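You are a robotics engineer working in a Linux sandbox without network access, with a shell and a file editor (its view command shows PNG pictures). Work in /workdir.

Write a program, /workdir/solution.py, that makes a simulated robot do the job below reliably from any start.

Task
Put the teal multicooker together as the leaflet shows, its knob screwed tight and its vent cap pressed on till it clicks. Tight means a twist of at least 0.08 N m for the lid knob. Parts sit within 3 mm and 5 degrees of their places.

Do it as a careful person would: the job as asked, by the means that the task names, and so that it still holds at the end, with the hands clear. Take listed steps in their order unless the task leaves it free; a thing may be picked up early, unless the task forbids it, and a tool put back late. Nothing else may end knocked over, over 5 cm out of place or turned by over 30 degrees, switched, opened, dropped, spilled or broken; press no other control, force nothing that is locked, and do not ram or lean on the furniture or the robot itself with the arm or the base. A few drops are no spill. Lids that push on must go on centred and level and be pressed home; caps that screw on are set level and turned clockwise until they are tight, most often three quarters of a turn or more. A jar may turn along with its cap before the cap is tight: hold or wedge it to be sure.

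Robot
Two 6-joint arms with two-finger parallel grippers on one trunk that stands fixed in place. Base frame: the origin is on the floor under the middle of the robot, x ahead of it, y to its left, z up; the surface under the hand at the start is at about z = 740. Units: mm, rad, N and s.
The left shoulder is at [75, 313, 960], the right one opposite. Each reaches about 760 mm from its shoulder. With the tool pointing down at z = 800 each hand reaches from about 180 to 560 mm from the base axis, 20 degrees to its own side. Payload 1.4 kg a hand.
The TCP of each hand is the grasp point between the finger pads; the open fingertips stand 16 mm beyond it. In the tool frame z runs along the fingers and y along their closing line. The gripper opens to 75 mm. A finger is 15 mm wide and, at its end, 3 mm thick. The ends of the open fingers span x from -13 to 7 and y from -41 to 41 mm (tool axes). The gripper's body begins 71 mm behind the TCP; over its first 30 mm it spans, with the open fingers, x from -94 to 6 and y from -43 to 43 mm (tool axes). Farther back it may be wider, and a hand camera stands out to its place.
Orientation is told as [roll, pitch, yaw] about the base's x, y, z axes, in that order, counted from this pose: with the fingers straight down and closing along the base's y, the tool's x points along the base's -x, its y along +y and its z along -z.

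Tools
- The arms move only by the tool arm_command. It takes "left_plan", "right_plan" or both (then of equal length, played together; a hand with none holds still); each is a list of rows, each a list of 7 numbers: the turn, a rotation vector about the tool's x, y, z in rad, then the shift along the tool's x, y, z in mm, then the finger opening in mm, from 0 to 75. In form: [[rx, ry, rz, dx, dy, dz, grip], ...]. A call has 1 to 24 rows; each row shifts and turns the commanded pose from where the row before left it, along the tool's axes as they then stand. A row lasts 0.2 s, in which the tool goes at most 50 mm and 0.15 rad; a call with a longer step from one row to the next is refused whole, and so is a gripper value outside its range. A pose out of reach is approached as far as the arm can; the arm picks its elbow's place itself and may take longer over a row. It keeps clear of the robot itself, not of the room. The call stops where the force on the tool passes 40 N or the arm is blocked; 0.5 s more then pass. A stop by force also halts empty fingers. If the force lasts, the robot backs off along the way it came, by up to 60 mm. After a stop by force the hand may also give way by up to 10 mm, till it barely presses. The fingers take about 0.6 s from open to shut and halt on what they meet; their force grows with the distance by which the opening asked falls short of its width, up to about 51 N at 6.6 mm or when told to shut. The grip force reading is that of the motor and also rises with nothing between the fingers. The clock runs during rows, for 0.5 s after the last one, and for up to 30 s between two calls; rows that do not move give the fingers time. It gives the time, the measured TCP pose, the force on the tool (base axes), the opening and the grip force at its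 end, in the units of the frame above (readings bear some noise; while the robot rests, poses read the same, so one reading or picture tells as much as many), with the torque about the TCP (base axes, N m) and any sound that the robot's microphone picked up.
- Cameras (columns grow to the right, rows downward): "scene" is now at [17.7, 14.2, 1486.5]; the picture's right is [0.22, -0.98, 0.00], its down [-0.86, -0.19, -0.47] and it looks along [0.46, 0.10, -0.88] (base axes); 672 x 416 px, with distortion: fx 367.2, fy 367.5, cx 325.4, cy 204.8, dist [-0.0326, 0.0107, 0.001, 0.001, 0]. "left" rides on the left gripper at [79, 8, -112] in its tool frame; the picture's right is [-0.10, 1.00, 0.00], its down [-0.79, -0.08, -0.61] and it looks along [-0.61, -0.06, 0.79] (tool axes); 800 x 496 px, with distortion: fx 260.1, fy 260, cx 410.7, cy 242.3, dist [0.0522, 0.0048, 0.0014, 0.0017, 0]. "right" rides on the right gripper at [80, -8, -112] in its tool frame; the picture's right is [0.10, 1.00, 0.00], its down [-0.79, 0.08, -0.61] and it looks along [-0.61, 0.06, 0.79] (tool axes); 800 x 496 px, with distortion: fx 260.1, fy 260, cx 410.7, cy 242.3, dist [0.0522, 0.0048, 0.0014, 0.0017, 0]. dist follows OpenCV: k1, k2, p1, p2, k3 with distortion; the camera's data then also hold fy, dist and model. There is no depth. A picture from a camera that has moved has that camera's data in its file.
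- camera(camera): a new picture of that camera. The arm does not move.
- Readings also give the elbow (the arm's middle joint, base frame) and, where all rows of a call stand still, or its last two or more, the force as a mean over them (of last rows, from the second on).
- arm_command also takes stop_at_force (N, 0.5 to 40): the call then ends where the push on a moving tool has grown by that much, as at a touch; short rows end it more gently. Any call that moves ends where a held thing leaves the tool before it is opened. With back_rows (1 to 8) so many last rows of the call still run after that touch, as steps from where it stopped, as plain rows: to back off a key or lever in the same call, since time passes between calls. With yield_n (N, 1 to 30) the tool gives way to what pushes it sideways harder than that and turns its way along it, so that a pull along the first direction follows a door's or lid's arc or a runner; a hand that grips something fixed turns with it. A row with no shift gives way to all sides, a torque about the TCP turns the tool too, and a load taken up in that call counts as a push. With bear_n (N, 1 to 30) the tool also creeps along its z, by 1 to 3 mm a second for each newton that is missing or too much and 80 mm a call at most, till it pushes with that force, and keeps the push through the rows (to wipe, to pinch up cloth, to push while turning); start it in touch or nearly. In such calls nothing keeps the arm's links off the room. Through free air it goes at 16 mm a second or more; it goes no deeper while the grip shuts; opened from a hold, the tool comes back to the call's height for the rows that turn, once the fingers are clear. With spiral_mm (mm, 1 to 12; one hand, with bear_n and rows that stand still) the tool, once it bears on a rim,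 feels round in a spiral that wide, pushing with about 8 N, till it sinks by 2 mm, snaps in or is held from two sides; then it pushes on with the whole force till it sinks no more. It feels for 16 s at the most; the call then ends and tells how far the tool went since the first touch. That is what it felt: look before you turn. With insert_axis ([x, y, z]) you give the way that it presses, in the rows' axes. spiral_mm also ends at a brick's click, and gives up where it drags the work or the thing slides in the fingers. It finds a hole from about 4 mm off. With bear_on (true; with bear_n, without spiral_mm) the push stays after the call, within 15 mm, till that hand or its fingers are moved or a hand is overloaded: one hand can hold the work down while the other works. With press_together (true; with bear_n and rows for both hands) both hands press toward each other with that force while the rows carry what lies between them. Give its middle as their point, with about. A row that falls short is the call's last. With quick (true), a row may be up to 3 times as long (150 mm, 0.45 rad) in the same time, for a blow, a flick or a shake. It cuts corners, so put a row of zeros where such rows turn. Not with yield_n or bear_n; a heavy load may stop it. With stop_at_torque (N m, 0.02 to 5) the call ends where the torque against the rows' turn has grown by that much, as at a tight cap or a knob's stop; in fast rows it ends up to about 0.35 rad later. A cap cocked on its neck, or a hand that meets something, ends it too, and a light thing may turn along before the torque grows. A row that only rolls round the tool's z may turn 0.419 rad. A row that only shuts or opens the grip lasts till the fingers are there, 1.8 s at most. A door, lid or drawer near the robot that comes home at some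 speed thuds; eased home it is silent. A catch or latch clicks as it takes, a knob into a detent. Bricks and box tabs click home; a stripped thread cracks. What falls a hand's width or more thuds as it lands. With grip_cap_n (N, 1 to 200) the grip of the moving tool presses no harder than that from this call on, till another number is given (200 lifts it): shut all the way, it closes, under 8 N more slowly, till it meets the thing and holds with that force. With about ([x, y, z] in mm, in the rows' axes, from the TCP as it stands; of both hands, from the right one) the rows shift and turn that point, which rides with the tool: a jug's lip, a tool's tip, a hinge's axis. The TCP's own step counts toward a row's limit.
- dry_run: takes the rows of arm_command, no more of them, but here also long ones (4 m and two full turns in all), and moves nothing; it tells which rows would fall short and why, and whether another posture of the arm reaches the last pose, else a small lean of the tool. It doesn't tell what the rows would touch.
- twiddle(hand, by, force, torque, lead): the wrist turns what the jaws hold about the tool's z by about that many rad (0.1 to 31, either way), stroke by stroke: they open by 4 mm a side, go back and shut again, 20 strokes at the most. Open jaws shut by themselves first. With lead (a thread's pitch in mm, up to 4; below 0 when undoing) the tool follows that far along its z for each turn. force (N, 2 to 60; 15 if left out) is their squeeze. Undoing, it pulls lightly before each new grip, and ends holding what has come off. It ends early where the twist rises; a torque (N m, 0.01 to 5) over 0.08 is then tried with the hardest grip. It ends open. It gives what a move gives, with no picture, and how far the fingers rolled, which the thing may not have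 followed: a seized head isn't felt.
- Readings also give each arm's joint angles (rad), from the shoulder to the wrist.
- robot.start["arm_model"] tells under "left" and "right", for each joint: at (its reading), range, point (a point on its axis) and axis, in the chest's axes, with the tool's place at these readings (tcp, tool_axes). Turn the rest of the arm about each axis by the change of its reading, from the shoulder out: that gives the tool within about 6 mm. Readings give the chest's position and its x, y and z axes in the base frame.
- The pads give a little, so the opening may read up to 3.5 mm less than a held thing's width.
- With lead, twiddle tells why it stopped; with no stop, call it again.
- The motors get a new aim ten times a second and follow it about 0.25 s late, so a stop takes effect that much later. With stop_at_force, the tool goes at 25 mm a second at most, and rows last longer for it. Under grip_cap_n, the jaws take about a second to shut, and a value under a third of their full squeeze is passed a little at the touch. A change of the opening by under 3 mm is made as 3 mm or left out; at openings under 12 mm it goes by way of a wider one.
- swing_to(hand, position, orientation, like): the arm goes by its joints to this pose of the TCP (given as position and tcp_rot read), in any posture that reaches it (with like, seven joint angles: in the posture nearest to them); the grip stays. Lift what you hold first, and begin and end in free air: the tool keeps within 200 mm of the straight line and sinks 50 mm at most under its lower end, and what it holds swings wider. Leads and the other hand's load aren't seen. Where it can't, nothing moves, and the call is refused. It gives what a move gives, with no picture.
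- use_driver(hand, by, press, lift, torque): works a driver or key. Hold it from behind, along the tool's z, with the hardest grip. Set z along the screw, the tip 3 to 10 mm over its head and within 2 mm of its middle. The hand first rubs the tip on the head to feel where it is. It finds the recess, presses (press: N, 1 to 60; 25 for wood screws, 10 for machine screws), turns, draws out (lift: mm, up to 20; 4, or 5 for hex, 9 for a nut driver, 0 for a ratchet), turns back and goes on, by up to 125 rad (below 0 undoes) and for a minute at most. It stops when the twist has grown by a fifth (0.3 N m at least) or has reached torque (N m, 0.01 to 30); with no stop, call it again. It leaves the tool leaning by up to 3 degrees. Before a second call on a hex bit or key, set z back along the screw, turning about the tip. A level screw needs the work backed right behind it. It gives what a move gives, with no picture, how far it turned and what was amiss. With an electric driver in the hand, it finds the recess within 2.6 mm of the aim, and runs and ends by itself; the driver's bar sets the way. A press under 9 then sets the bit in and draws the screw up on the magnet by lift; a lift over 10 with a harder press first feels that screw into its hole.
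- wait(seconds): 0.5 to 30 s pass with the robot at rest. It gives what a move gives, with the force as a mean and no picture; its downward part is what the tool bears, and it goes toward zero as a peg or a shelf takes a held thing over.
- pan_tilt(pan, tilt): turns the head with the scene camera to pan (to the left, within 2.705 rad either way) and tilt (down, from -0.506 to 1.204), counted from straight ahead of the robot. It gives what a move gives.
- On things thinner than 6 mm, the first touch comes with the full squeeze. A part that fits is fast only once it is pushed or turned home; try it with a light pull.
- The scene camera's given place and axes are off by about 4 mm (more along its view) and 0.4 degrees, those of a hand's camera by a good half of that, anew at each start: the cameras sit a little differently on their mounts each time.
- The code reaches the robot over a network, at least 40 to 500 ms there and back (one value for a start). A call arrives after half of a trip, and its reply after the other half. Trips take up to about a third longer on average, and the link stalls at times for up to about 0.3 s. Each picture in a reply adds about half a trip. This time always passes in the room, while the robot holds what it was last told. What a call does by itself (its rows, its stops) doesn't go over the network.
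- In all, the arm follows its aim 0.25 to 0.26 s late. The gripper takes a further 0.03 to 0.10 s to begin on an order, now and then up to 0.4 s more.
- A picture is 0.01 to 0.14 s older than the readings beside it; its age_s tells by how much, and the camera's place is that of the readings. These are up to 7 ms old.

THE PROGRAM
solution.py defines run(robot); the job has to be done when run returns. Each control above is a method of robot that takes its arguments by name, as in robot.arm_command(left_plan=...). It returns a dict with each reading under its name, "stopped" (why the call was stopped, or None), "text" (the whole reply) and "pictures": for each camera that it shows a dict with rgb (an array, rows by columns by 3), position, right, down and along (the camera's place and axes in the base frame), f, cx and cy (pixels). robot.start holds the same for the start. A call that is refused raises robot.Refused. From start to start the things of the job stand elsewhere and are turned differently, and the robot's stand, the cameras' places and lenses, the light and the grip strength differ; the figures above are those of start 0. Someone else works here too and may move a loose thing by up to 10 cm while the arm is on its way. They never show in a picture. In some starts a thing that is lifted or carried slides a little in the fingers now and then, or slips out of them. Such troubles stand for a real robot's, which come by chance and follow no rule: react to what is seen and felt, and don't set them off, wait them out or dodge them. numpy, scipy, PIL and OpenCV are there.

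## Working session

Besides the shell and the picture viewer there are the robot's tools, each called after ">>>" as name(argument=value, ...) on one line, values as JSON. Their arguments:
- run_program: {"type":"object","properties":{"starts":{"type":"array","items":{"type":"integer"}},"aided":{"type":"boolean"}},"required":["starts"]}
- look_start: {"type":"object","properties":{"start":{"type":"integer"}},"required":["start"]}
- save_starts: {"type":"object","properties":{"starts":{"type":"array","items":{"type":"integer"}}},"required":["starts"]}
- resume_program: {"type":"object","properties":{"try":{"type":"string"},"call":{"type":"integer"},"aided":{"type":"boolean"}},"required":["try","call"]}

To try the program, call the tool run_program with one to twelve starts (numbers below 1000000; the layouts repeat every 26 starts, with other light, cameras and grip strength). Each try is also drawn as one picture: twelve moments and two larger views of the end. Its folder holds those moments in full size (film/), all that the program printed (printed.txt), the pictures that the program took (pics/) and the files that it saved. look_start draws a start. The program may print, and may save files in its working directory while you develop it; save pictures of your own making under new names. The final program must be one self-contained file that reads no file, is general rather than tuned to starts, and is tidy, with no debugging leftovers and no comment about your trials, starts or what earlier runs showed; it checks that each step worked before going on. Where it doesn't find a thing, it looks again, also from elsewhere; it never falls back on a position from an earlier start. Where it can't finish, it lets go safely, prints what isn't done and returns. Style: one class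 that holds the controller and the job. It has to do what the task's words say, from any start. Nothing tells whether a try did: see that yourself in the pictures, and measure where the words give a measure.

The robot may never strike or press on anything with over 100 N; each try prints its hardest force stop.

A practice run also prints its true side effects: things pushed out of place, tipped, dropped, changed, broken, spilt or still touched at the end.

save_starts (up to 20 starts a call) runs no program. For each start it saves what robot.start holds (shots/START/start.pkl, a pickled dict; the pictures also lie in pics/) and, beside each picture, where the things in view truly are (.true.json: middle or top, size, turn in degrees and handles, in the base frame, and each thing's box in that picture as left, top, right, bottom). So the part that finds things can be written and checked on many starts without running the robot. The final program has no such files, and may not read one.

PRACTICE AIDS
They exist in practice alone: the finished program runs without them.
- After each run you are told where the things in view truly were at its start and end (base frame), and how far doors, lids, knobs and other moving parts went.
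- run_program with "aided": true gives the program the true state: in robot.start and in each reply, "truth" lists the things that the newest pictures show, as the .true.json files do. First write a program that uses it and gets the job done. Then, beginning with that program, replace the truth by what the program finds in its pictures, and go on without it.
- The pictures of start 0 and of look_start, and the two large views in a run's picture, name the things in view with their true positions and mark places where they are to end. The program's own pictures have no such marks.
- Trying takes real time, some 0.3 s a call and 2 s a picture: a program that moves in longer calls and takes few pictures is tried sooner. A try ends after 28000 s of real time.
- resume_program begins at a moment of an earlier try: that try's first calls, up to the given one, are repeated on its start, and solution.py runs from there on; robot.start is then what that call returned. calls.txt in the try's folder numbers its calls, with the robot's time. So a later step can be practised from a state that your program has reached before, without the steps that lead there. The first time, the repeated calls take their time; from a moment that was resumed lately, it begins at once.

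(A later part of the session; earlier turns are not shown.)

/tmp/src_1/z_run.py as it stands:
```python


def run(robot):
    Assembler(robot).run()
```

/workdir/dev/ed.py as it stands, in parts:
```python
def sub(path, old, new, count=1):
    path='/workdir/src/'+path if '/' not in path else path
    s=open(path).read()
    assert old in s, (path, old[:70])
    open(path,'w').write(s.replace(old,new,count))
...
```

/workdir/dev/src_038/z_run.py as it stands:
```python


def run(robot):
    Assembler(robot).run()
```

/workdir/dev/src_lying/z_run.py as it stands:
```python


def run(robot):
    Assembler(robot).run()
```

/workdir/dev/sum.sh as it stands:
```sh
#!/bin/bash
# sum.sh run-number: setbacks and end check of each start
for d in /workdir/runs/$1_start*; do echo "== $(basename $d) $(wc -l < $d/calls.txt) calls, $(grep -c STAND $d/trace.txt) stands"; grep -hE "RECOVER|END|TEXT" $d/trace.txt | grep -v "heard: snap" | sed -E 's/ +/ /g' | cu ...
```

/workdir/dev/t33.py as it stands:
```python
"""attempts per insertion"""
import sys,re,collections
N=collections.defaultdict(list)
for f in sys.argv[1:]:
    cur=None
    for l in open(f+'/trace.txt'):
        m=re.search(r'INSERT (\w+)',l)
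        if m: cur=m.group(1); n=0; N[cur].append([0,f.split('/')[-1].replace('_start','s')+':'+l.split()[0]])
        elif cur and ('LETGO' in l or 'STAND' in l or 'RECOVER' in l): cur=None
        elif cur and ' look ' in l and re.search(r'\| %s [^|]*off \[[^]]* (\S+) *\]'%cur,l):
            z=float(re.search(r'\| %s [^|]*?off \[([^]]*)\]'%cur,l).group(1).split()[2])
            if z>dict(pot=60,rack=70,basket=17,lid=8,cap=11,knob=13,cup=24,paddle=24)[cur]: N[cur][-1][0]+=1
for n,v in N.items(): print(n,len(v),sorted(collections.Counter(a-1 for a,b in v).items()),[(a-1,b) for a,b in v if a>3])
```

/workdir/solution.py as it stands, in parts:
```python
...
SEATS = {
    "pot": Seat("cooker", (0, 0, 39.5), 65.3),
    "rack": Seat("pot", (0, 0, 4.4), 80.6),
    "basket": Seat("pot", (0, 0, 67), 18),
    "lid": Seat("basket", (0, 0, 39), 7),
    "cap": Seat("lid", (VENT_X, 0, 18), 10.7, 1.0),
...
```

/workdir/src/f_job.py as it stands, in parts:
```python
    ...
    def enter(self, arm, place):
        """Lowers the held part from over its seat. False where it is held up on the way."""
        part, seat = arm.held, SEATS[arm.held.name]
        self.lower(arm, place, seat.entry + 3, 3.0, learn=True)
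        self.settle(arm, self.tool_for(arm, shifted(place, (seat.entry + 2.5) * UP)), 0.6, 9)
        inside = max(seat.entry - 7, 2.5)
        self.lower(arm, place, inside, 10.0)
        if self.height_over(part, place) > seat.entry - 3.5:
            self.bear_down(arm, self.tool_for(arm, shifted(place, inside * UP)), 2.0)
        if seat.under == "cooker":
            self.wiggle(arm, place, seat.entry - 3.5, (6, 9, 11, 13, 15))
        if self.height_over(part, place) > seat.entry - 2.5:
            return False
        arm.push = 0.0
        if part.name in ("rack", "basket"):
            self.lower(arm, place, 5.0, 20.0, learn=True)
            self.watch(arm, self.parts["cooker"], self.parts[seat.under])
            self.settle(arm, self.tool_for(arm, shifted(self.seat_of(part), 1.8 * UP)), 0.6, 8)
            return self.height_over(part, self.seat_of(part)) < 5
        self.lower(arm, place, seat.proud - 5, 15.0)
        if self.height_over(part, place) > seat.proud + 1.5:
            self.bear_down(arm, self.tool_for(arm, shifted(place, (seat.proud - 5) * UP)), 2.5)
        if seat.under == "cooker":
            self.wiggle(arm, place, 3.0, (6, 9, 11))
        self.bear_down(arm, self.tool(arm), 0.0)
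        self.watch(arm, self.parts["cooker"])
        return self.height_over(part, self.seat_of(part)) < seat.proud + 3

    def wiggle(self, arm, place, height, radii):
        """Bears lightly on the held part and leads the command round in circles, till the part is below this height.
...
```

```bash
cd /workdir; dev/sum.sh 039 200 14; python3 dev/t33.py runs/039_start*; grep -nE "cup" runs/039_start229/trace.txt | grep -E "TAKE|FOUND|FORGET|INSERT|STAND|SETDOWN|RECOVER|ONSEAT" | cut -c1-200 | head -40
```

```text
== 039_start209 530 calls, 1 stands
246 RECOVER Setback: the knob isn't where it was.
530 END pot[0.8 +0] rac[2.2 +1] bas[1.1 +0] lid[0.8 +0 y+0] cap[1.7 +0] kno[0.8 +0] cup[1.7 +0 y+0] pad[0.8 +0 y+0]
== 039_start221 552 calls, 2 stands
552 END pot[1.3 +0] rac[1.3 +1] bas[0.7 +0] lid[1.2 +0 y+0] cap[0.5 +0] kno[1.2 +0] cup[1.5 +0 y+0] pad[0.6 +0 y-1]
== 039_start222 501 calls, 1 stands
501 END pot[1.5 +0] rac[1.1 +1] bas[0.5 +0] lid[1.1 +0 y+0] cap[1.2 +0] kno[1.1 +0] cup[0.5 +0 y+0] pad[1.1 +0 y+0]
== 039_start223 556 calls, 1 stands
556 END pot[0.7 +0] rac[0.6 +1] bas[0.7 +0] lid[0.7 +0 y+0] cap[0.3 +0] kno[0.7 +0] cup[0.9 +0 y+0] pad[1.6 +0 y+0]
== 039_start224 501 calls, 1 stands
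501 END pot[1.4 +0] rac[2.0 +1] bas[0.3 +0] lid[0.8 +0 y+0] cap[1.1 +0] kno[0.8 +0] cup[1.2 +0 y+0] pad[1.4 +0 y+0]
== 039_start225 570 calls, 2 stands
 9 RECOVER Setback: the cooker isn't where it was.
168 TEXT stopped in row 5 (right hand): the held thing left the tool; the commanded pose is now the measured one ['stopped in row 5 (right hand): the held thing left the tool; the commanded pose is no
168 RECOVER Setback: the lid slipped out of the fingers.
570 END pot[1.8 +0] rac[1.5 +1] bas[1.1 +0] lid[1.5 +0 y+0] cap[2.3 +0] kno[1.5 +0] cup[1.0 +0 y+0] pad[1.1 +0 y+0]
== 039_start227 517 calls, 1 stands
517 END pot[1.4 +0] rac[1.4 +1] bas[1.8 +0] lid[0.8 +0 y+0] cap[1.5 +0] kno[0.8 +0] cup[1.2 +0 y+0] pad[1.6 +0 y-1]
== 039_start228 566 calls, 2 stands
566 END pot[0.5 +0] rac[2.5 +1] bas[1.1 +0] lid[1.5 +0 y+0] cap[1.5 +0] kno[1.5 +0] cup[1.1 +0 y+0] pad[1.1 +0 y+0]
== 039_start229 749 calls, 1 stands
 43 TEXT stopped in row 10 (left hand): the held thing left the tool; the commanded pose is now the measured one ['heard: thud', 'stopped in row 10 (left hand): the held thing left the tool; the comma
 43 RECOVER Setback: the pot slipped out of the fingers.
204 TEXT stopped in row 11 (right hand): the held thing left the tool; the commanded pose is now the measured one ['heard: thud', 'stopped in row 11 (right hand): the held thing left the tool; the com
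204 RECOVER Setback: the lid slipped out of the fingers.
576 RECOVER Setback: the cup can't be found.
618 RECOVER Setback: the cup can't be found.
660 RECOVER Setback: the cup can't be found.
702 RECOVER Setback: the cup can't be found.
744 RECOVER Setback: no hand reaches the cup.
747 RECOVER Setback: no hand reaches the cup.
748 RECOVER Setback: no hand reaches the cup.
749 END pot[0.9 +0] rac[1.6 +1] bas[1.7 +0] lid[1.7 +0 y+0] cap[2.6 +0] kno[1.7 +0] cup[711.2 -786 y+22 t90] pad[520.0 -35 y-19]
Not done: putting the cup in its place, putting the paddle in its place, checking the whole.
== 039_start230 607 calls, 2 stands
 20 TEXT stopped in row 4 (left hand): the held thing left the tool; the commanded pose is now the measured one ['stopped in row 4 (left hand): the held thing left the tool; the commanded pose is now 
 20 RECOVER Setback: the cooker slipped out of the fingers.
607 END pot[1.4 +0] rac[0.8 +1] bas[1.4 +0] lid[0.5 +0 y+0] cap[0.6 +0] kno[0.5 +0] cup[1.5 +0 y+0] pad[0.7 +0 y+0]
== 039_start231 559 calls, 1 stands
 38 RECOVER Setback: the pot isn't where it was.
559 END pot[0.8 +0] rac[1.5 +1] bas[0.6 +0] lid[0.6 +0 y+0] cap[0.9 +0] kno[0.6 +0] cup[0.6 +0 y+0] pad[1.4 +0 y+1]
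== 039_start233 543 calls, 0 stands
 58 RECOVER Setback: the rack isn't where it was.
543 END pot[2.0 +0] rac[1.5 +1] bas[0.6 +0] lid[0.6 +0 y+0] cap[1.3 +0] kno[0.6 +0] cup[0.5 +0 y+0] pad[0.6 +0 y+0]
pot 13 [(-1, 1), (1, 11), (2, 1)] []
rack 15 [(1, 15)] []
basket 12 [(1, 12)] []
lid 14 [(-1, 2), (1, 12)] []
cap 12 [(1, 10), (2, 1), (3, 1)] [(3, '039s228:190')]
knob 12 [(1, 12)] []
cup 11 [(1, 11)] []
paddle 11 [(1, 10), (4, 1)] [(4, '039s230:537')]
12:  4 FOUND scene cup [371.4 455.7 740. ] yaw 24 share 0.98 [376.0, 453.0, 766.0]
68: 46 FORGET cup
70: 46 ONSEAT scene cup None False
73: 48 ONSEAT left cup None False
76: 51 ONSEAT right cup None False
79: 54 ONSEAT left cup None False
82: 57 ONSEAT right cup None False
85: 60 ONSEAT left cup None False
88: 63 ONSEAT right cup None False
91: 67 ONSEAT left cup None False
94: 72 ONSEAT right cup None False
97: 76 ONSEAT left cup None False
100: 79 ONSEAT right cup None False
103: 82 ONSEAT left cup None False
106: 85 ONSEAT right cup None False
141:120 ONSEAT scene cup None False
143:121 ONSEAT scene cup None False
178:154 ONSEAT scene cup None False
181:155 ONSEAT scene cup None False
213:185 ONSEAT scene cup None False
215:186 ONSEAT scene cup None False
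220:192 ONSEAT scene cup None False
239:207 ONSEAT scene cup None False
242:209 ONSEAT left cup None False
245:212 ONSEAT right cup None False
248:215 ONSEAT left cup None False
251:218 ONSEAT right cup None False
254:221 ONSEAT left cup None False
257:224 ONSEAT right cup None False
260:228 ONSEAT left cup None False
263:233 ONSEAT right cup None False
266:237 ONSEAT left cup None False
269:240 ONSEAT right cup None False
272:243 ONSEAT left cup None False
275:246 ONSEAT right cup None False
280:252 ONSEAT scene cup None False
313:284 ONSEAT scene cup None False
315:285 ONSEAT scene cup None False
348:316 ONSEAT scene cup None False
369:335 ONSEAT scene cup None False
```

View /workdir/runs/039_start229/film.png

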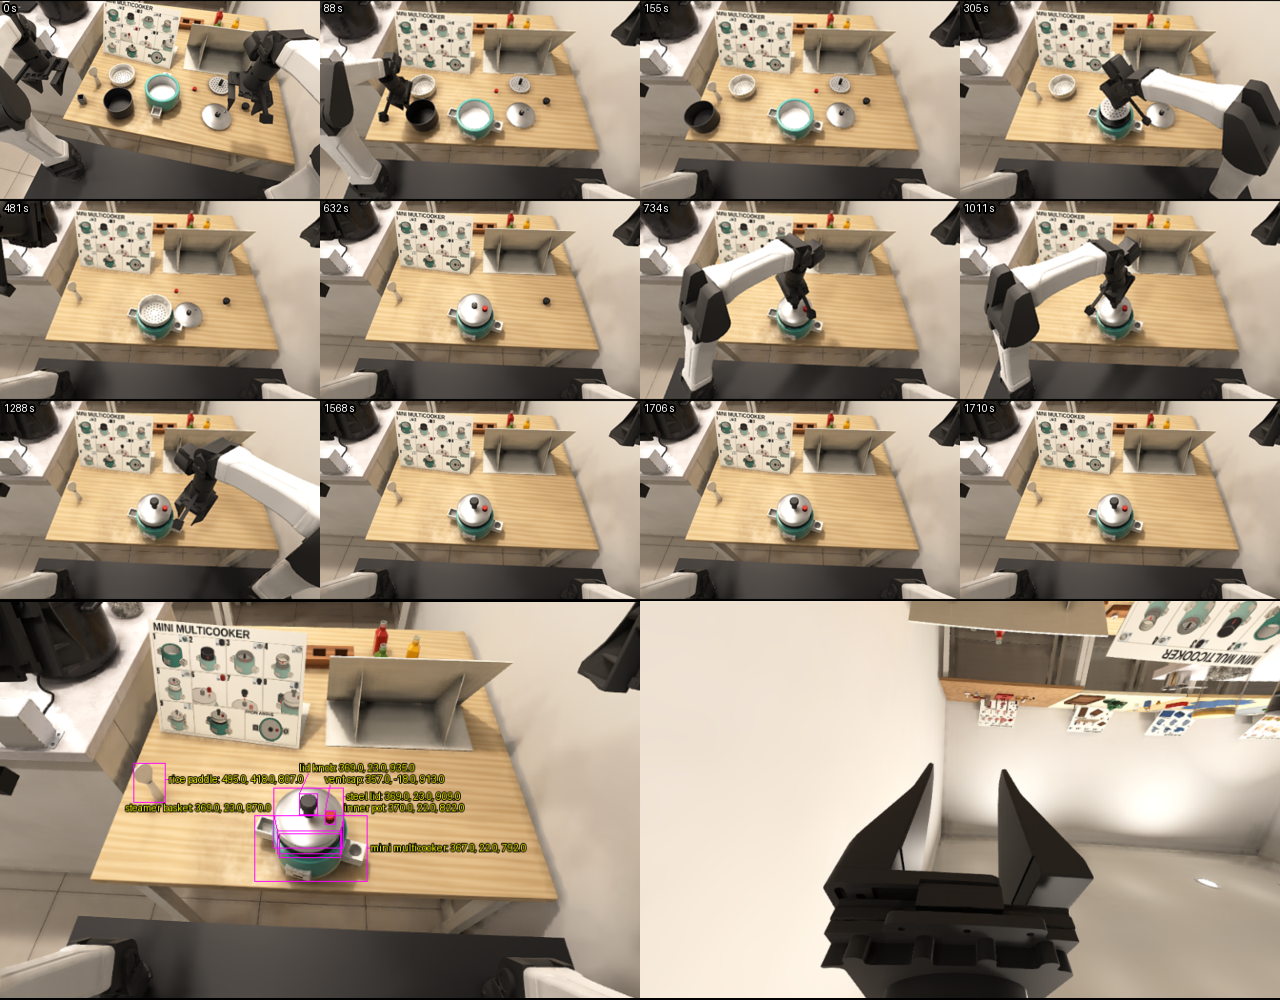

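```bash
cd /workdir; sed -n 45,75p runs/039_start229/trace.txt | cut -c1-260; sed -n 36,48p runs/039_start229/calls.txt | cut -c1-160; python3 - <<'EOF'
exec(open('/workdir/dev/load.py').read())
log=pickle.load(open('runs/039_start229/log.pkl','rb'))
for i in range(36,47):
    n,k,r=log[i]
    print(i,n,len(k.get('left_plan',[])),r.get('time'),r.get('left_position'),r.get('left_tcp_rot'),r.get('left_finger_gap'),r.get('stopped'), [(t['name'],t['centre'],t.get('tilt')) for t in r.get('truth',[]) if t['name'] in('inner pot','drip cup')])
EOF
```

```text
 28 look left coo0.65 lid0.89  | cooker [362.5  20.8 740. ]  ERR [-7.  -0.5  2.4] ttilt 0 dyaw -0
 30 FRONT scene 62 yaw -105 -105.0
 30 look scene coo0.86 pot0.59 lid0.84 bas0.85 pad0.93 rac0.99 cup0.99 kno1.00 cap0.99 
 31 FRONT scene 91 yaw -105 -105.0
 31 look scene coo0.86 pot0.65 lid0.83 bas0.85 pad0.90 rac0.99 cup0.99 kno1.00 cap0.99 
 31 TAKE pot left cost 1.8 heading 0 kind 1 tilt 8 spot None yaw 90 t 41
 32   travel left [ -5.5  27.6 192.5  78.6 155.3 -10.1] bias [-0.1  3.4 -1.3 -1.4  1.3  1.7]
 33 look left pot0.61 pad0.79 bas0.59 cup0.77 rac0.83  | pot [374.9 260.2 740. ]  ERR [-7.1 -0.8  0.5] ttilt 0
 34   slide l miss [ 0.6 -0.2  1.2] bias [ 3  5  0 -3 -5  2] push -0.0  
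 35 look left pot0.57 pad0.77 bas0.48 cup0.71 rac0.88  | pot [375.  260.3 740. ]  ERR [-7.  -0.7  0.5] ttilt 0
 36   slide l miss [-0.3 -0.6  0.5] bias [ 3  7 -1 -3 -6  2] push -0.0  
 37 look left pot0.51 pad0.81 bas0.55 cup0.69 rac0.72  | pot [375.3 260.1 740. ]  ERR [-6.7 -0.9  0.5] ttilt 0
 38   fingers 0 3.4
 39 look left pot0.53 pad0.77 cup0.70 rac0.75  | pot [376.4 260.2 740.3]  inhand [  8.3 -64.2  85.1] [ 0.3  0.1 -0. ] ERR [-7.5 -0.6 -0.2] ttilt 0
 40   slide l miss [-2.5 -1.  -4. ] bias [ 1  1 -4  1 -7  1] push 1.5  
 41   slide l miss [-1.8  0.1 -2.6] bias [ 1 -4 -5  2 -6  1] push 1.5  
 42 look left pot0.67 pad0.75 cup0.69 rac0.81  | pot [375.9 259.7 760. ]  inhand [  7.4 -65.   85.5] [ 0.5 -0.3 -0.1] ERR [-6.8 -1.9  0.5] ttilt 0
 42 INSERT pot
 43   TEXT stopped in row 10 (left hand): the held thing left the tool; the commanded pose is now the measured one ['heard: thud', 'stopped in row 10 (left hand): the held thing left the tool; the commanded pose is now the measured one']
 43 FORGET pot
 43 RECOVER Setback: the pot slipped out of the fingers.
 46 FRONT scene 120 yaw -105 -105.0
 46 look scene coo0.84 lid0.87 bas0.85 pad0.92 rac0.99 cup0.18 kno1.00 cap0.99 
 46 FORGET cup
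 46 FOUND scene pot [361.2 445.7 740. ] yaw -0 share 0.77 [365.0, 444.0, 782.0]
 46 ONSEAT scene cup None False
 47   travel left [  2.1   9.5 169.1 134.4 153.5  -2.9] bias [-1.4  3.3 -1.6  2.5  2.6 -2.2]
 48 look left coo0.84 pot0.89 pad0.85 bas0.72 lid0.85 rac0.91 
 48 ONSEAT left cup None False
 50   travel right [  0.    8.3 169.9 135.9 156.3   0. ] bias [-3.3  2.4  0.4  1.8  0.1 -4.9]
 51 look right coo0.85 lid0.84 rac0.91 bas0.62 kno0.97 
36 90.2 s arm_command
37 90.3 s camera
38 92.3 s arm_command
39 92.5 s camera
40 94.3 s arm_command
41 95.1 s arm_command
42 95.3 s camera
43 99.7 s arm_command
44 100.9 s arm_command
45 104.0 s arm_command
46 104.1 s camera
47 108.8 s arm_command
48 108.9 s camera
36 arm_command 2 90.2 [379.4, 325.2, 825.7] [0.04, -0.147, -0.045] 21.5 None [('inner pot', [382.0, 261.0, 782.0], 0), ('drip cup', [376.0, 453.0, 766.0], 0)]
37 camera 0 None None None None None [('inner pot', [382.0, 261.0, 782.0], 0), ('drip cup', [376.0, 453.0, 766.0], 0)]
38 arm_command 2 92.3 [379.0, 325.3, 824.6] [0.044, -0.148, -0.044] 3.4 None [('inner pot', [384.0, 261.0, 783.0], 0), ('drip cup', [376.0, 453.0, 766.0], 0)]
39 camera 0 None None None None None [('inner pot', [384.0, 261.0, 783.0], 0), ('drip cup', [376.0, 453.0, 766.0], 0)]
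40 arm_command 2 94.3 [377.2, 324.5, 842.5] [0.042, -0.138, -0.044] 3.4 None [('inner pot', [382.0, 261.0, 800.0], 1), ('drip cup', [376.0, 453.0, 766.0], 0)]
41 arm_command 1 95.1 [377.7, 325.4, 844.1] [0.044, -0.14, -0.044] 3.4 None [('inner pot', [382.0, 262.0, 802.0], 1), ('drip cup', [376.0, 453.0, 766.0], 0)]
42 camera 0 None None None None None [('inner pot', [383.0, 262.0, 802.0], 0), ('drip cup', [376.0, 453.0, 766.0], 0)]
43 arm_command 23 99.7 [363.9, 350.8, 968.1] [0.049, -0.154, -0.073] 0.0 stopped in row 10 (left hand): the held thing left the tool; the commanded pose is now the measured one [('inner pot', [365.0, 444.0, 782.0], 0), ('drip cup', [243.0, 804.0, 18.0], 92)]
44 arm_command 3 100.9 [362.8, 351.3, 996.5] [0.049, -0.152, -0.072] 0.0 None [('inner pot', [365.0, 444.0, 782.0], 0), ('drip cup', [233.0, 814.0, 15.0], 90)]
45 arm_command 12 104.0 [343.5, 299.8, 1265.2] [0.012, -1.132, -0.01] 0.0 None [('inner pot', [365.0, 444.0, 782.0], 0), ('drip cup', [233.0, 814.0, 15.0], 90)]
46 camera 0 None None None None None [('inner pot', [365.0, 444.0, 782.0], 0), ('drip cup', [233.0, 814.0, 15.0], 90)]
```

```bash
cd /workdir; awk '$1>=530 && $1<=607' runs/039_start230/trace.txt | sed -E 's/ +/ /g; s/bias \[[^]]*\] //' | cut -c1-230 | head -110
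```

```text
530 look left pad0.85 | paddle [504. 444.5 740. ] ERR [0. 1.5 0.3] ttilt 0 dyaw 1
531 slide l miss [ 1.6 -0.1 -0.8] push -0.0 
532 slide l miss [ 1.1 0.3 -1.1] push -0.0 
533 fingers 0 3.0
534 look left pad0.91 | paddle [504.1 444. 740.4] inhand [ 40.3 -0.2 100.8] [-0.2 0.2 -0. ] ERR [ 0.3 2.1 -0.3] ttilt 0 dyaw 0
535 slide l miss [-5.7 -1.7 -7.2] push 0.0 
536 slide l miss [-0.2 0.2 2. ] push 0.0 
537 look left pad0.93 | paddle [504. 444.9 764.7] inhand [ 40. -0.1 100.9] [-0.2 -0.1 -0. ] ERR [0.4 2.8 1. ] ttilt 0 dyaw 0
537 INSERT paddle
539 travel left [ 84.7 71. 104.6 114.5 126.4 105.2] bias [ -8.8 5.8 -39.5 24.8 -5.4 -4.9]
540 look left coo0.68 pad0.83 lid0.77 bas0.99 | paddle [398.9 -40.5 818. ] off [ 1.8 -11.9 43.3] tilt 1.0 yaw -0.5 inhand [ 41. 0.1 101.2] [-0.3 0.4 0.2] ERR [ 1. -0.9 4.3] ttilt 0 dyaw 0 | cooker [370.3 71.9 740. ] ERR [ 1.8 -0.8
541 slide l miss [ 0.4 -2.2 -0.1] push 0.0 off [ 0.4 -2.2 33.2] tilt 0.3 yaw 0.2 
542 slide l miss [-1.3 -1.6 -0.6] push 0.0 off [-1.3 -1.6 32.7] tilt 0.3 yaw 0.0 
543 look left coo0.68 lid0.77 pad0.80 bas0.96 pot1.00 | paddle [396.1 -30.3 807.4] off [-1.5 -1.9 32.7] tilt 0.2 yaw -0.2 inhand [ 41.1 0. 101.4] [-0.2 0.4 0.2] ERR [ 1.1 -0.4 3.7] ttilt 1 dyaw -0 | cooker [370.4 72. 740. ] ERR [ 
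544 slide l miss [0.2 0.6 0.8] push 0.0 off [ 0.2 0.6 30.5] tilt 0.2 yaw -0.0 
545 slide l miss [0.2 1.3 0.1] push 0.0 off [ 0.2 1.3 28.4] tilt 0.2 yaw -0.0 
546 slide l miss [-1. -1.1 0.7] push 0.0 off [-1. -1.1 28.5] tilt 0.2 yaw -0.2 
547 slide l miss [0.3 0.3 0.7] push 0.0 off [ 0.3 0.3 28.5] tilt 0.2 yaw 0.0 
548 slide l miss [-0.6 0.2 3.4] push 0.0 off [-0.6 0.2 21.9] tilt 0.3 yaw -0.1 
549 slide l miss [-0.7 -0.1 2.2] push 0.0 off [-0.7 -0.1 20.5] tilt 0.4 yaw -0.1 
550 slide l miss [-1. 0.5 4.2] push 0.0 off [-1. 0.5 9.7] tilt 0.3 yaw -0.0 
551 slide l miss [-0.7 0.5 8.4] push 0.0 off [-0.7 0.5 3.4] tilt 0.2 yaw -0.0 
552 slide l miss [-1.1 0.4 8.1] push -2.5 off [-1.1 0.4 3.1] tilt 0.4 yaw -0.1 
556 WIGGLED 3 off [-1.9 -0.2 2.9] tilt 0.6 yaw -0.2
557 slide l miss [0.4 0. 0.9] push -0.0 off [-1.5 -0.2 3.8] tilt 0.3 yaw -0.3 
558 look left coo0.72 lid0.70 pad0.90 bas0.99 pot0.97 | paddle [396.9 -28. 778.1] off [-1.1 0.2 3.4] tilt 0.2 yaw -0.3 inhand [ 41.3 0.1 102.3] [-0.2 0.2 0.3] ERR [ 1.1 -0.1 2.5] ttilt 1 dyaw 0 | cooker [370.4 72.1 740. ] ERR [ 1.
559 slide l miss [-0.4 0.1 -5.5] push 0.0 off [-0.4 0.1 27.8] tilt 0.3 yaw 0.2 
560 slide l miss [ 2.7 -1.8 0.3] push 0.0 off [ 2.7 -1.8 33.6] tilt 0.3 yaw 0.2 
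561 slide l miss [1.8 0.2 0.5] push 0.0 off [ 1.8 0.2 33.8] tilt 0.3 yaw 0.2 
562 look left coo0.81 lid0.78 pad0.92 bas0.99 pot0.99 | paddle [399.8 -28.4 807.6] off [ 1.8 -0.2 32.9] tilt 0.7 yaw 0.0 inhand [ 41.1 -0.1 102.8] [-0.1 -0.2 0.3] ERR [ 1. -0.4 3. ] ttilt 1 dyaw 0 | cooker [370.4 72. 740. ] ERR [ 
563 slide l miss [2.2 0.6 2.5] push 0.0 off [ 2.2 0.6 32.4] tilt 0.7 yaw 0.1 
564 slide l miss [2.5 0.5 3.7] push 0.0 off [ 2.5 0.5 32. ] tilt 0.7 yaw 0.1 
565 slide l miss [ 1.3 -0.6 1.2] push 0.0 off [ 1.3 -0.6 29. ] tilt 0.4 yaw 0.1 
566 slide l miss [ 1.2 -0.9 1.5] push 0.0 off [ 1.2 -0.9 29.3] tilt 0.4 yaw 0.1 
567 slide l miss [ 0.3 -0.3 -0.5] push 0.0 off [ 0.3 -0.3 27.3] tilt 0.2 yaw -0.1 
568 slide l miss [-1. -0.5 2.3] push 0.0 off [-1. -0.5 20.6] tilt 0.3 yaw -0.1 
569 slide l miss [-1. 0.1 0.4] push 0.0 off [-1. 0.1 6. ] tilt 0.4 yaw -0.1 
570 slide l miss [-0.7 -0.1 6.9] push 0.0 off [-0.7 -0.1 1.9] tilt 0.4 yaw -0.2 
571 slide l miss [-1.5 -0.4 6.5] push -2.5 off [-1.5 -0.4 1.5] tilt 0.3 yaw -0.3 
572 slide l miss [ 0.1 -0.3 1.5] push -0.0 off [-1.4 -0.8 3. ] tilt 0.4 yaw -0.4 
573 look left coo0.69 lid0.72 pad0.86 bas0.98 pot0.95 | paddle [396.6 -28.6 777.6] off [-1.4 -0.4 2.9] tilt 0.5 yaw -0.4 inhand [ 41.2 -0. 103.1] [-0.1 -0.1 0.3] ERR [ 1.1 -1. 2. ] ttilt 0 dyaw 0 | cooker [370.3 72. 740. ] ERR [ 1
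574 slide l miss [-1. 2.9 -5.9] push 0.0 off [-0.9 1.8 27.4] tilt 0.9 yaw -0.0 
575 slide l miss [-1. 0.4 -2.6] push 0.0 off [-0.9 -0.7 30.7] tilt 0.4 yaw -0.2 
576 look left coo0.75 lid0.78 pad0.91 bas0.99 pot0.90 | paddle [397.7 -28.5 805.7] off [-0.3 -0.2 31. ] tilt 0.3 yaw -0.1 inhand [ 41.1 -0.1 103.2] [-0.1 -0.3 0.3] ERR [ 1.8 -0.8 3. ] ttilt 0 dyaw 0 | cooker [370.3 71.9 740. ] ERR
577 slide l miss [0.4 0.5 1.7] push 0.0 off [ 0.5 -0.6 30. ] tilt 0.1 yaw -0.1 
578 slide l miss [ 0.5 -0.1 1. ] push 0.0 off [ 0.6 -1.2 28.8] tilt 0.0 yaw -0.1 
579 slide l miss [-1.1 0.5 0.5] push 0.0 off [-1. -0.6 19.3] tilt 0.1 yaw 0.0 
580 slide l miss [-1.1 0.5 0.8] push 0.0 off [-1. -0.6 19.1] tilt 0.1 yaw 0.0 
581 slide l miss [-0.6 1. 4. ] push 0.0 off [-0.5 -0.1 8.1] tilt 0.1 yaw 0.0 
582 slide l miss [-0.6 0.5 7.2] push 0.0 off [-0.5 -0.6 2.2] tilt 0.1 yaw 0.0 
583 slide l miss [-1.6 0.3 6.6] push -2.5 off [-1.5 -0.7 1.6] tilt 0.1 yaw 0.0 
584 slide l miss [ 0.1 -0.7 1.2] push -0.0 off [-1.4 -1.4 2.8] tilt 0.2 yaw 0.3 
585 look left coo0.71 lid0.72 pad0.88 bas0.98 pot0.96 | paddle [396.6 -29.7 777.8] off [-1.4 -1.2 3.1] tilt 0.1 yaw 0.4 inhand [ 41.1 0. 103.3] [-0.2 -0.2 0.3] ERR [ 0.7 -0.7 2.2] ttilt 0 dyaw -0 | cooker [370.2 71.8 740. ] ERR [ 
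586 slide l miss [-1.2 -1.3 -3.2] push 0.0 off [-0.3 -0. 30.1] tilt 0.3 yaw 0.4 
587 slide l miss [-0.9 -0.3 -1.9] push 0.0 off [ 0. 0.9 31.4] tilt 0.4 yaw 0.0 
588 look left coo0.74 lid0.79 pad0.92 bas0.99 | paddle [398. -28.2 805.7] off [-0.2 0. 31. ] tilt 0.2 yaw -0.0 inhand [ 41.1 -0.1 103.3] [-0.1 -0.3 0.3] ERR [ 2.2 -0.4 2.1] ttilt 0 dyaw 1 | cooker [370.3 71.9 740. ] ERR [ 1.8 -0.8
589 slide l miss [-0.7 -1.5 2. ] push 0.0 off [ 0.3 -0.2 30.3] tilt 0.2 yaw -0.1 
590 slide l miss [0.3 0.4 0.8] push 0.0 off [ 1.3 1.6 28.6] tilt 0.1 yaw 0.1 
591 slide l miss [-1.4 -0.6 1.6] push 0.0 off [-0.5 0.6 20.2] tilt 0.3 yaw 0.0 
592 slide l miss [-1.3 -0.5 1.7] push 0.0 off [-0.4 0.7 20. ] tilt 0.3 yaw 0.0 
593 slide l miss [-1.4 -1.4 5.6] push 0.0 off [-0.5 -0.2 10.5] tilt 0.5 yaw -0.1 
594 slide l miss [-0.8 -1.4 7.3] push 0.0 off [ 0.1 -0.2 2.3] tilt 0.6 yaw -0.1 
595 slide l miss [-1.9 -1.2 6.2] push -2.5 off [-1. 0.1 1.2] tilt 0.5 yaw -0.3 
596 slide l miss [ 1.1 -0.4 1.6] push -0.0 off [ 0.2 -0.3 2.8] tilt 0.6 yaw -0.3 
597 look left coo0.72 lid0.72 pad0.92 bas0.99 pot0.96 | paddle [397.7 -28.3 777.5] off [-0.6 -0.1 2.8] tilt 0.5 yaw -0.4 inhand [ 41.1 0. 103.4] [-0.2 -0.2 0.2] ERR [ 1.7 -0.7 1.8] ttilt 0 dyaw 0 | cooker [370.3 72. 740. ] ERR [ 1
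597 LETGO
598 slide l miss [-0.1 -0.3 0.1] push -0.0 off [-0.7 -0.4 2.9] tilt 0.5 yaw -0.4 
599 fingers 18 18.1
601 look left coo0.66 lid0.87 bas0.99 pad0.96 pot0.99 | cooker [370.4 72. 740. ] ERR [ 1.9 -0.7 2.4] ttilt 0 dyaw 1 | paddle [399.2 -27.8 774.8] off [0.9 0.3 0.1] tilt 0.1 yaw -0.3 ERR [3.3 0.2 0.1] ttilt 0 dyaw 0
603 look scene coo0.65 lid0.93 bas0.99 pad0.91 
604 look scene coo0.68 lid0.93 bas1.00 pad0.91 
605 look scene coo0.64 lid0.93 bas1.00 pad0.91 
606 look scene coo0.66 lid0.93 bas1.00 pad0.95 
606 CENTRED lid True [0.5 0.6] true [-0.4 0.4] [-0.4 1.4]
607 END pot[1.4 +0] rac[0.8 +1] bas[1.4 +0] lid[0.5 +0 y+0] cap[0.6 +0] kno[0.5 +0] cup[1.5 +0 y+0] pad[0.7 +0 y+0]
```

```bash
cd /workdir; awk '$1>=186 && $1<=240' runs/039_start228/trace.txt | sed -E 's/ +/ /g; s/bias \[[^]]*\] //' | cut -c1-250 | head -70
```

```text
186 fingers 0 18.7
187 look right cap0.87 | cap [ 508.7 -243.9 740. ] inhand [ 6.2 0. 17.9] [ 0. -0.1 0. ] ERR [ 1.6 -1.9 -0.1] ttilt 0
188 slide r miss [-2.9 0.3 -4.3] push 0.0 
189 slide r miss [-0.9 -1.4 -2.1] push 0.0 
190 look right cap0.98 | cap [ 508. -245.3 760.1] inhand [ 6.1 -0. 17.9] [ 0. -0.1 -0. ] ERR [ 2. -1.3 -0.1] ttilt 0
190 INSERT cap
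192 travel right [101. 73.2 103.3 67.2 157.8 -6.2] bias [ 1.1 -6.7 -0.7 -1.7 -2. 0.6]
193 look right lid0.86 pad0.64 cap0.93 cup0.99 | cap [371.4 184.8 931.8] off [ 2.5 2.8 27.5] tilt 0.4 yaw 0.0 inhand [ 6. 0. 18.] [ 0.1 -0.2 0.1] ERR [ 5.4 -0.1 0.6] ttilt 1 | cooker [370.6 138.3 740. ] ERR [5.2 0.2 2.4] ttilt 0 dyaw -1 | lid [368.8 
194 slide r miss [-0.3 -0.5 -0.4] push 0.0 off [-0.3 -0.5 18.3] tilt 0.2 yaw 0.0 
195 look right lid0.82 cap0.92 | cap [369. 181.3 922.6] off [ 0.2 -0.7 18.2] tilt 0.3 yaw 0.0 inhand [ 5.8 0. 18.1] [ 0.1 -0.2 0.1] ERR [6.1 0.3 0.4] ttilt 0 | cooker [370.6 138.3 740. ] ERR [5.2 0.3 2.4] ttilt 0 dyaw -1 | lid [368.8 138.9 886.3] off
196 slide r miss [ 0.4 -0.5 -0.6] push 0.0 off [ 0.4 -0.5 14.6] tilt 0.3 yaw 0.0 
197 slide r miss [ 0.6 -0.5 0.4] push 0.0 off [ 0.6 -0.5 14.1] tilt 0.3 yaw 0.0 
198 slide r miss [-0.1 0.2 4.5] push 0.0 off [-0.1 0.2 17.7] tilt 0.2 yaw 0.0 
199 slide r miss [0.1 1. 4.4] push 0.0 off [ 0.1 1. 17.6] tilt 0.4 yaw 0.0 
200 slide r miss [ 0.3 -0.4 0.2] push 0.0 off [ 0.3 -0.4 13.4] tilt 0.3 yaw 0.0 
201 slide r miss [0.6 1.5 6.1] push 0.0 off [0.6 1.5 9.8] tilt 0.6 yaw 0.0 
202 slide r miss [0.9 0.8 5.2] push -2.0 off [0.9 0.8 8.9] tilt 0.5 yaw 0.0 
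203 slide r miss [-0.9 0.1 -0.9] push 0.0 off [-0.9 0.1 17.8] tilt 0.3 yaw 0.0 
204 look right lid0.80 cap0.91 | cap [368.6 182.8 921.7] off [ 0. 1.1 17.4] tilt 0.4 yaw 0.0 inhand [ 5.7 0. 18.3] [ 0.2 -0.1 0.1] ERR [5.7 0.8 0.6] ttilt 0 | cooker [370.6 138.1 740. ] ERR [5.2 0.1 2.4] ttilt 0 dyaw -1 | lid [368.6 138.6 886.3] off 
205 slide r miss [ 0.5 0.1 -1.8] push 0.0 off [ 0.5 0.1 12.6] tilt 0.4 yaw 0.0 
206 slide r miss [ 0.2 0.6 -2.4] push 0.0 off [ 0.2 0.6 11.3] tilt 0.2 yaw 0.0 
207 slide r miss [ 0. -0.2 -2.4] push 0.0 off [ 0. -0.2 10.8] tilt 0.3 yaw 0.0 
208 slide r miss [-0.3 -0.4 -1.6] push 0.0 off [-0.3 -0.4 11.6] tilt 0.2 yaw 0.0 
209 slide r miss [ 0.1 -0.7 -1.7] push 0.0 off [ 0.1 -0.7 11.5] tilt 0.2 yaw 0.0 
210 slide r miss [-0.4 -0.5 -1.5] push 0.0 off [-0.4 -0.5 11.7] tilt 0.3 yaw 0.0 
211 slide r miss [3.3 1.9 7.7] push 0.0 off [ 3.3 1.9 11.4] tilt 1.3 yaw 0.0 
212 slide r miss [1.2 1.4 6.2] push -2.0 off [1.2 1.4 9.9] tilt 1.3 yaw 0.0 
213 slide r miss [ 0.5 -1.1 0.7] push 0.0 off [ 0.6 -2.2 19.4] tilt 0.3 yaw 0.0 
214 look right lid0.81 cap0.93 | cap [368.1 181. 923.7] off [-0.7 -0.5 19.3] tilt 0.3 yaw 0.0 inhand [ 5.7 0. 18.4] [ 0.2 -0.1 0. ] ERR [6. 1. 0.6] ttilt 0 | cooker [370.7 138. 740. ] ERR [ 5.3 -0. 2.4] ttilt 0 dyaw -1 | lid [368.8 138.4 886.3] off [
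215 slide r miss [-0.2 1.4 1.5] push 0.0 off [-0.1 0.3 17.8] tilt 0.5 yaw 0.0 
216 slide r miss [-1. 0.7 3.4] push 0.0 off [-0.9 -0.4 17.1] tilt 0.3 yaw 0.0 
217 slide r miss [-0.1 0.9 3.3] push 0.0 off [-0. -0.2 16.5] tilt 0.3 yaw 0.0 
218 slide r miss [0.1 0.7 2.7] push 0.0 off [ 0.2 -0.4 15.9] tilt 0.4 yaw 0.0 
219 slide r miss [-0.6 -0.3 0.2] push 0.0 off [-0.5 -1.4 13.4] tilt 0.3 yaw 0.0 
220 slide r miss [2. 2.6 5.9] push 0.0 off [2.1 1.5 9.6] tilt 0.8 yaw 0.0 
221 slide r miss [-0.5 -0.6 -3.4] push -2.0 off [-0.4 -1.7 0.3] tilt 0.5 yaw 0.0 
222 slide r miss [0.7 1.2 4.4] push 0.0 off [0.8 0.1 0.4] tilt 0.7 yaw 0.0 
223 slide r miss [-0.2 0.5 0.6] push -0.0 off [0.6 0.5 1. ] tilt 0.9 yaw 0.0 
224 look right lid0.71 cap0.65 | cap [369.4 181.4 905.8] off [0.4 0.2 1.4] tilt 0.8 yaw 0.0 inhand [ 5.6 0. 18.5] [ 0.2 -0.1 0. ] ERR [6.4 0.3 0.7] ttilt 1 | cooker [370.8 137.9 740. ] ERR [ 5.4 -0.1 2.4] ttilt 0 dyaw -1
224 LETGO
225 slide r miss [-0. 0.1 -0.1] push -0.0 off [0.3 0.3 1.3] tilt 0.9 yaw 0.0 
226 fingers 31.7 31.7
228 look right lid0.83 pad0.73 cap0.87 cup0.98 | cooker [370.9 137.9 740. ] ERR [ 5.5 -0.1 2.4] ttilt 0 dyaw -1 | lid [369.5 138. 886.3] off [-0.9 0.3 0.1] tilt 0.2 yaw 0.7 ERR [ 6.6 -0. 0.3] ttilt 0 dyaw -1 | cap [369.9 181.8 905.4] off [0.4 0.8 1. 
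230 look scene coo0.67 lid0.92 bas1.00 pad0.68 cup0.99 kno1.00 cap0.93 
230 TAKE cap left cost 1.6 heading 210 kind 0 tilt 8 spot None yaw 0 t 110
231 travel left [ 40. 27.5 161. 122.6 170.4 -86. ] bias [-4.5 -4.1 14.2 -8. 5.5 -5.2]
232 look left coo0.53 lid0.95 bas1.00 cap0.99 | cap [368.9 180.7 905.7] off [-0. 0. 1.2] tilt 0.2 yaw 0.0 ERR [ 5.9 -0.4 0.5] ttilt 0 | lid [369. 137.6 886.3] off [-0.9 0.1 0.1] tilt 0.2 yaw 0.7 ERR [ 6.1 -0.5 0.3] ttilt 0 dyaw -1
233 slide l miss [0.3 1.2 0.9] push -0.0 
234 look left coo0.53 lid0.94 bas1.00 cap0.99 | cap [368.8 180.5 905.7] off [-0. -0. 1.2] tilt 0.2 yaw 0.0 ERR [ 5.8 -0.5 0.5] ttilt 0 | lid [369. 137.5 886.3] off [-0.9 0.1 0.1] tilt 0.2 yaw 0.7 ERR [ 6. -0.5 0.3] ttilt 0 dyaw -1
235 slide l miss [-0.1 0.7 -0.4] push -0.0 
236 fingers 0 19.0
237 look left coo0.61 lid0.97 bas1.00 cap0.94 | cap [368.4 180.1 905.6] off [-0.4 -0.4 1.1] tilt 0.2 yaw 0.0 inhand [-0.3 -0.6 21.1] [ 0. 0. -0.] ERR [ 6.4 -0.9 0.4] ttilt 0
238 slide l miss [-0.1 -0.3 -0.5] push -4.0 off [-0.5 -0.7 0.6] tilt 0.2 yaw 0.0 
239 slide l miss [-0. 0.1 -0.8] push -6.5 off [-0.4 -0.4 0.4] tilt 0.1 yaw 0.0 
240 slide l miss [-0. 0.2 -0.8] push -9.0 off [-0.4 -0.3 0.4] tilt 0.1 yaw 0.0 
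```

```bash
cd /workdir; cat > /tmp/e3.py <<'EOF'
exec(open('/workdir/dev/ed.py').read())
F='f_job.py'
sub(F,'''        """Lowers the held part from over its seat. False where it is held up on the way."""
        part, seat = arm.held, SEATS[arm.held.name]
''','''        """Lowers the held part from over its seat. False where it is held up on the way. In the cooker's own
        sockets a part can be wiggled without slipping off, and it sinks the last bit by itself."""
        part, seat = arm.held, SEATS[arm.held.name]
        socket = seat.under == "cooker"
''')
sub(F,'''        if seat.under == "cooker":
            self.wiggle(arm, place, seat.entry - 3.5''','''        if socket:
            self.wiggle(arm, place, seat.entry - 3.5''')
sub(F,'''        if seat.under == "cooker":
            self.wiggle(arm, place, 3.0, (6, 9, 11))''','''        if socket:
            self.wiggle(arm, place, 4.0, (6, 9, 11))''')
sub(F,"< seat.proud + 3\n","< seat.proud + (5.5 if socket else 3)\n")
EOF
python3 /tmp/e3.py; ./mk.sh src/z_run.py; cp solution.py final_v2.py; awk 'length>120' solution.py | wc -l; grep -nE "open\(|pickle|truth|imwrite|import " solution.py; python3 - <<'EOF'
import ast,re
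s=open('/workdir/solution.py').read(); t=ast.parse(s)
names=[n.name for n in ast.walk(t) if isinstance(n,ast.FunctionDef)]
consts=[x.id for n in ast.walk(t) if isinstance(n,ast.Assign) for tg in n.targets for x in ast.walk(tg) if isinstance(x,ast.Name) and x.id.isupper()]
print('unused:',[n for n in set(names+consts) if len(re.findall(r'\b%s\b'%n,s))<2])
for f in ast.walk(t):
    if isinstance(f,ast.FunctionDef):
        st={x.id for x in ast.walk(f) if isinstance(x,ast.Name) and isinstance(x.ctx,ast.Store)}|{a.arg for a in f.args.args}
        ld={x.id for x in ast.walk(f) if isinstance(x,ast.Name) and isinstance(x.ctx,ast.Load)}
        if st-ld-{'_','self'}: print(f.name,st-ld-{'_','self'})
print([n.name for n in ast.walk(t) if isinstance(n,ast.ClassDef)])
EOF
```

```text
1959 solution.py
0
9:import itertools
10:from collections import namedtuple
11:from functools import partial
12:from types import SimpleNamespace
14:import cv2
15:import numpy as np
16:from scipy.spatial import ConvexHull
17:from scipy.spatial.transform import Rotation
unused: ['__init__']
['Assembler']
```

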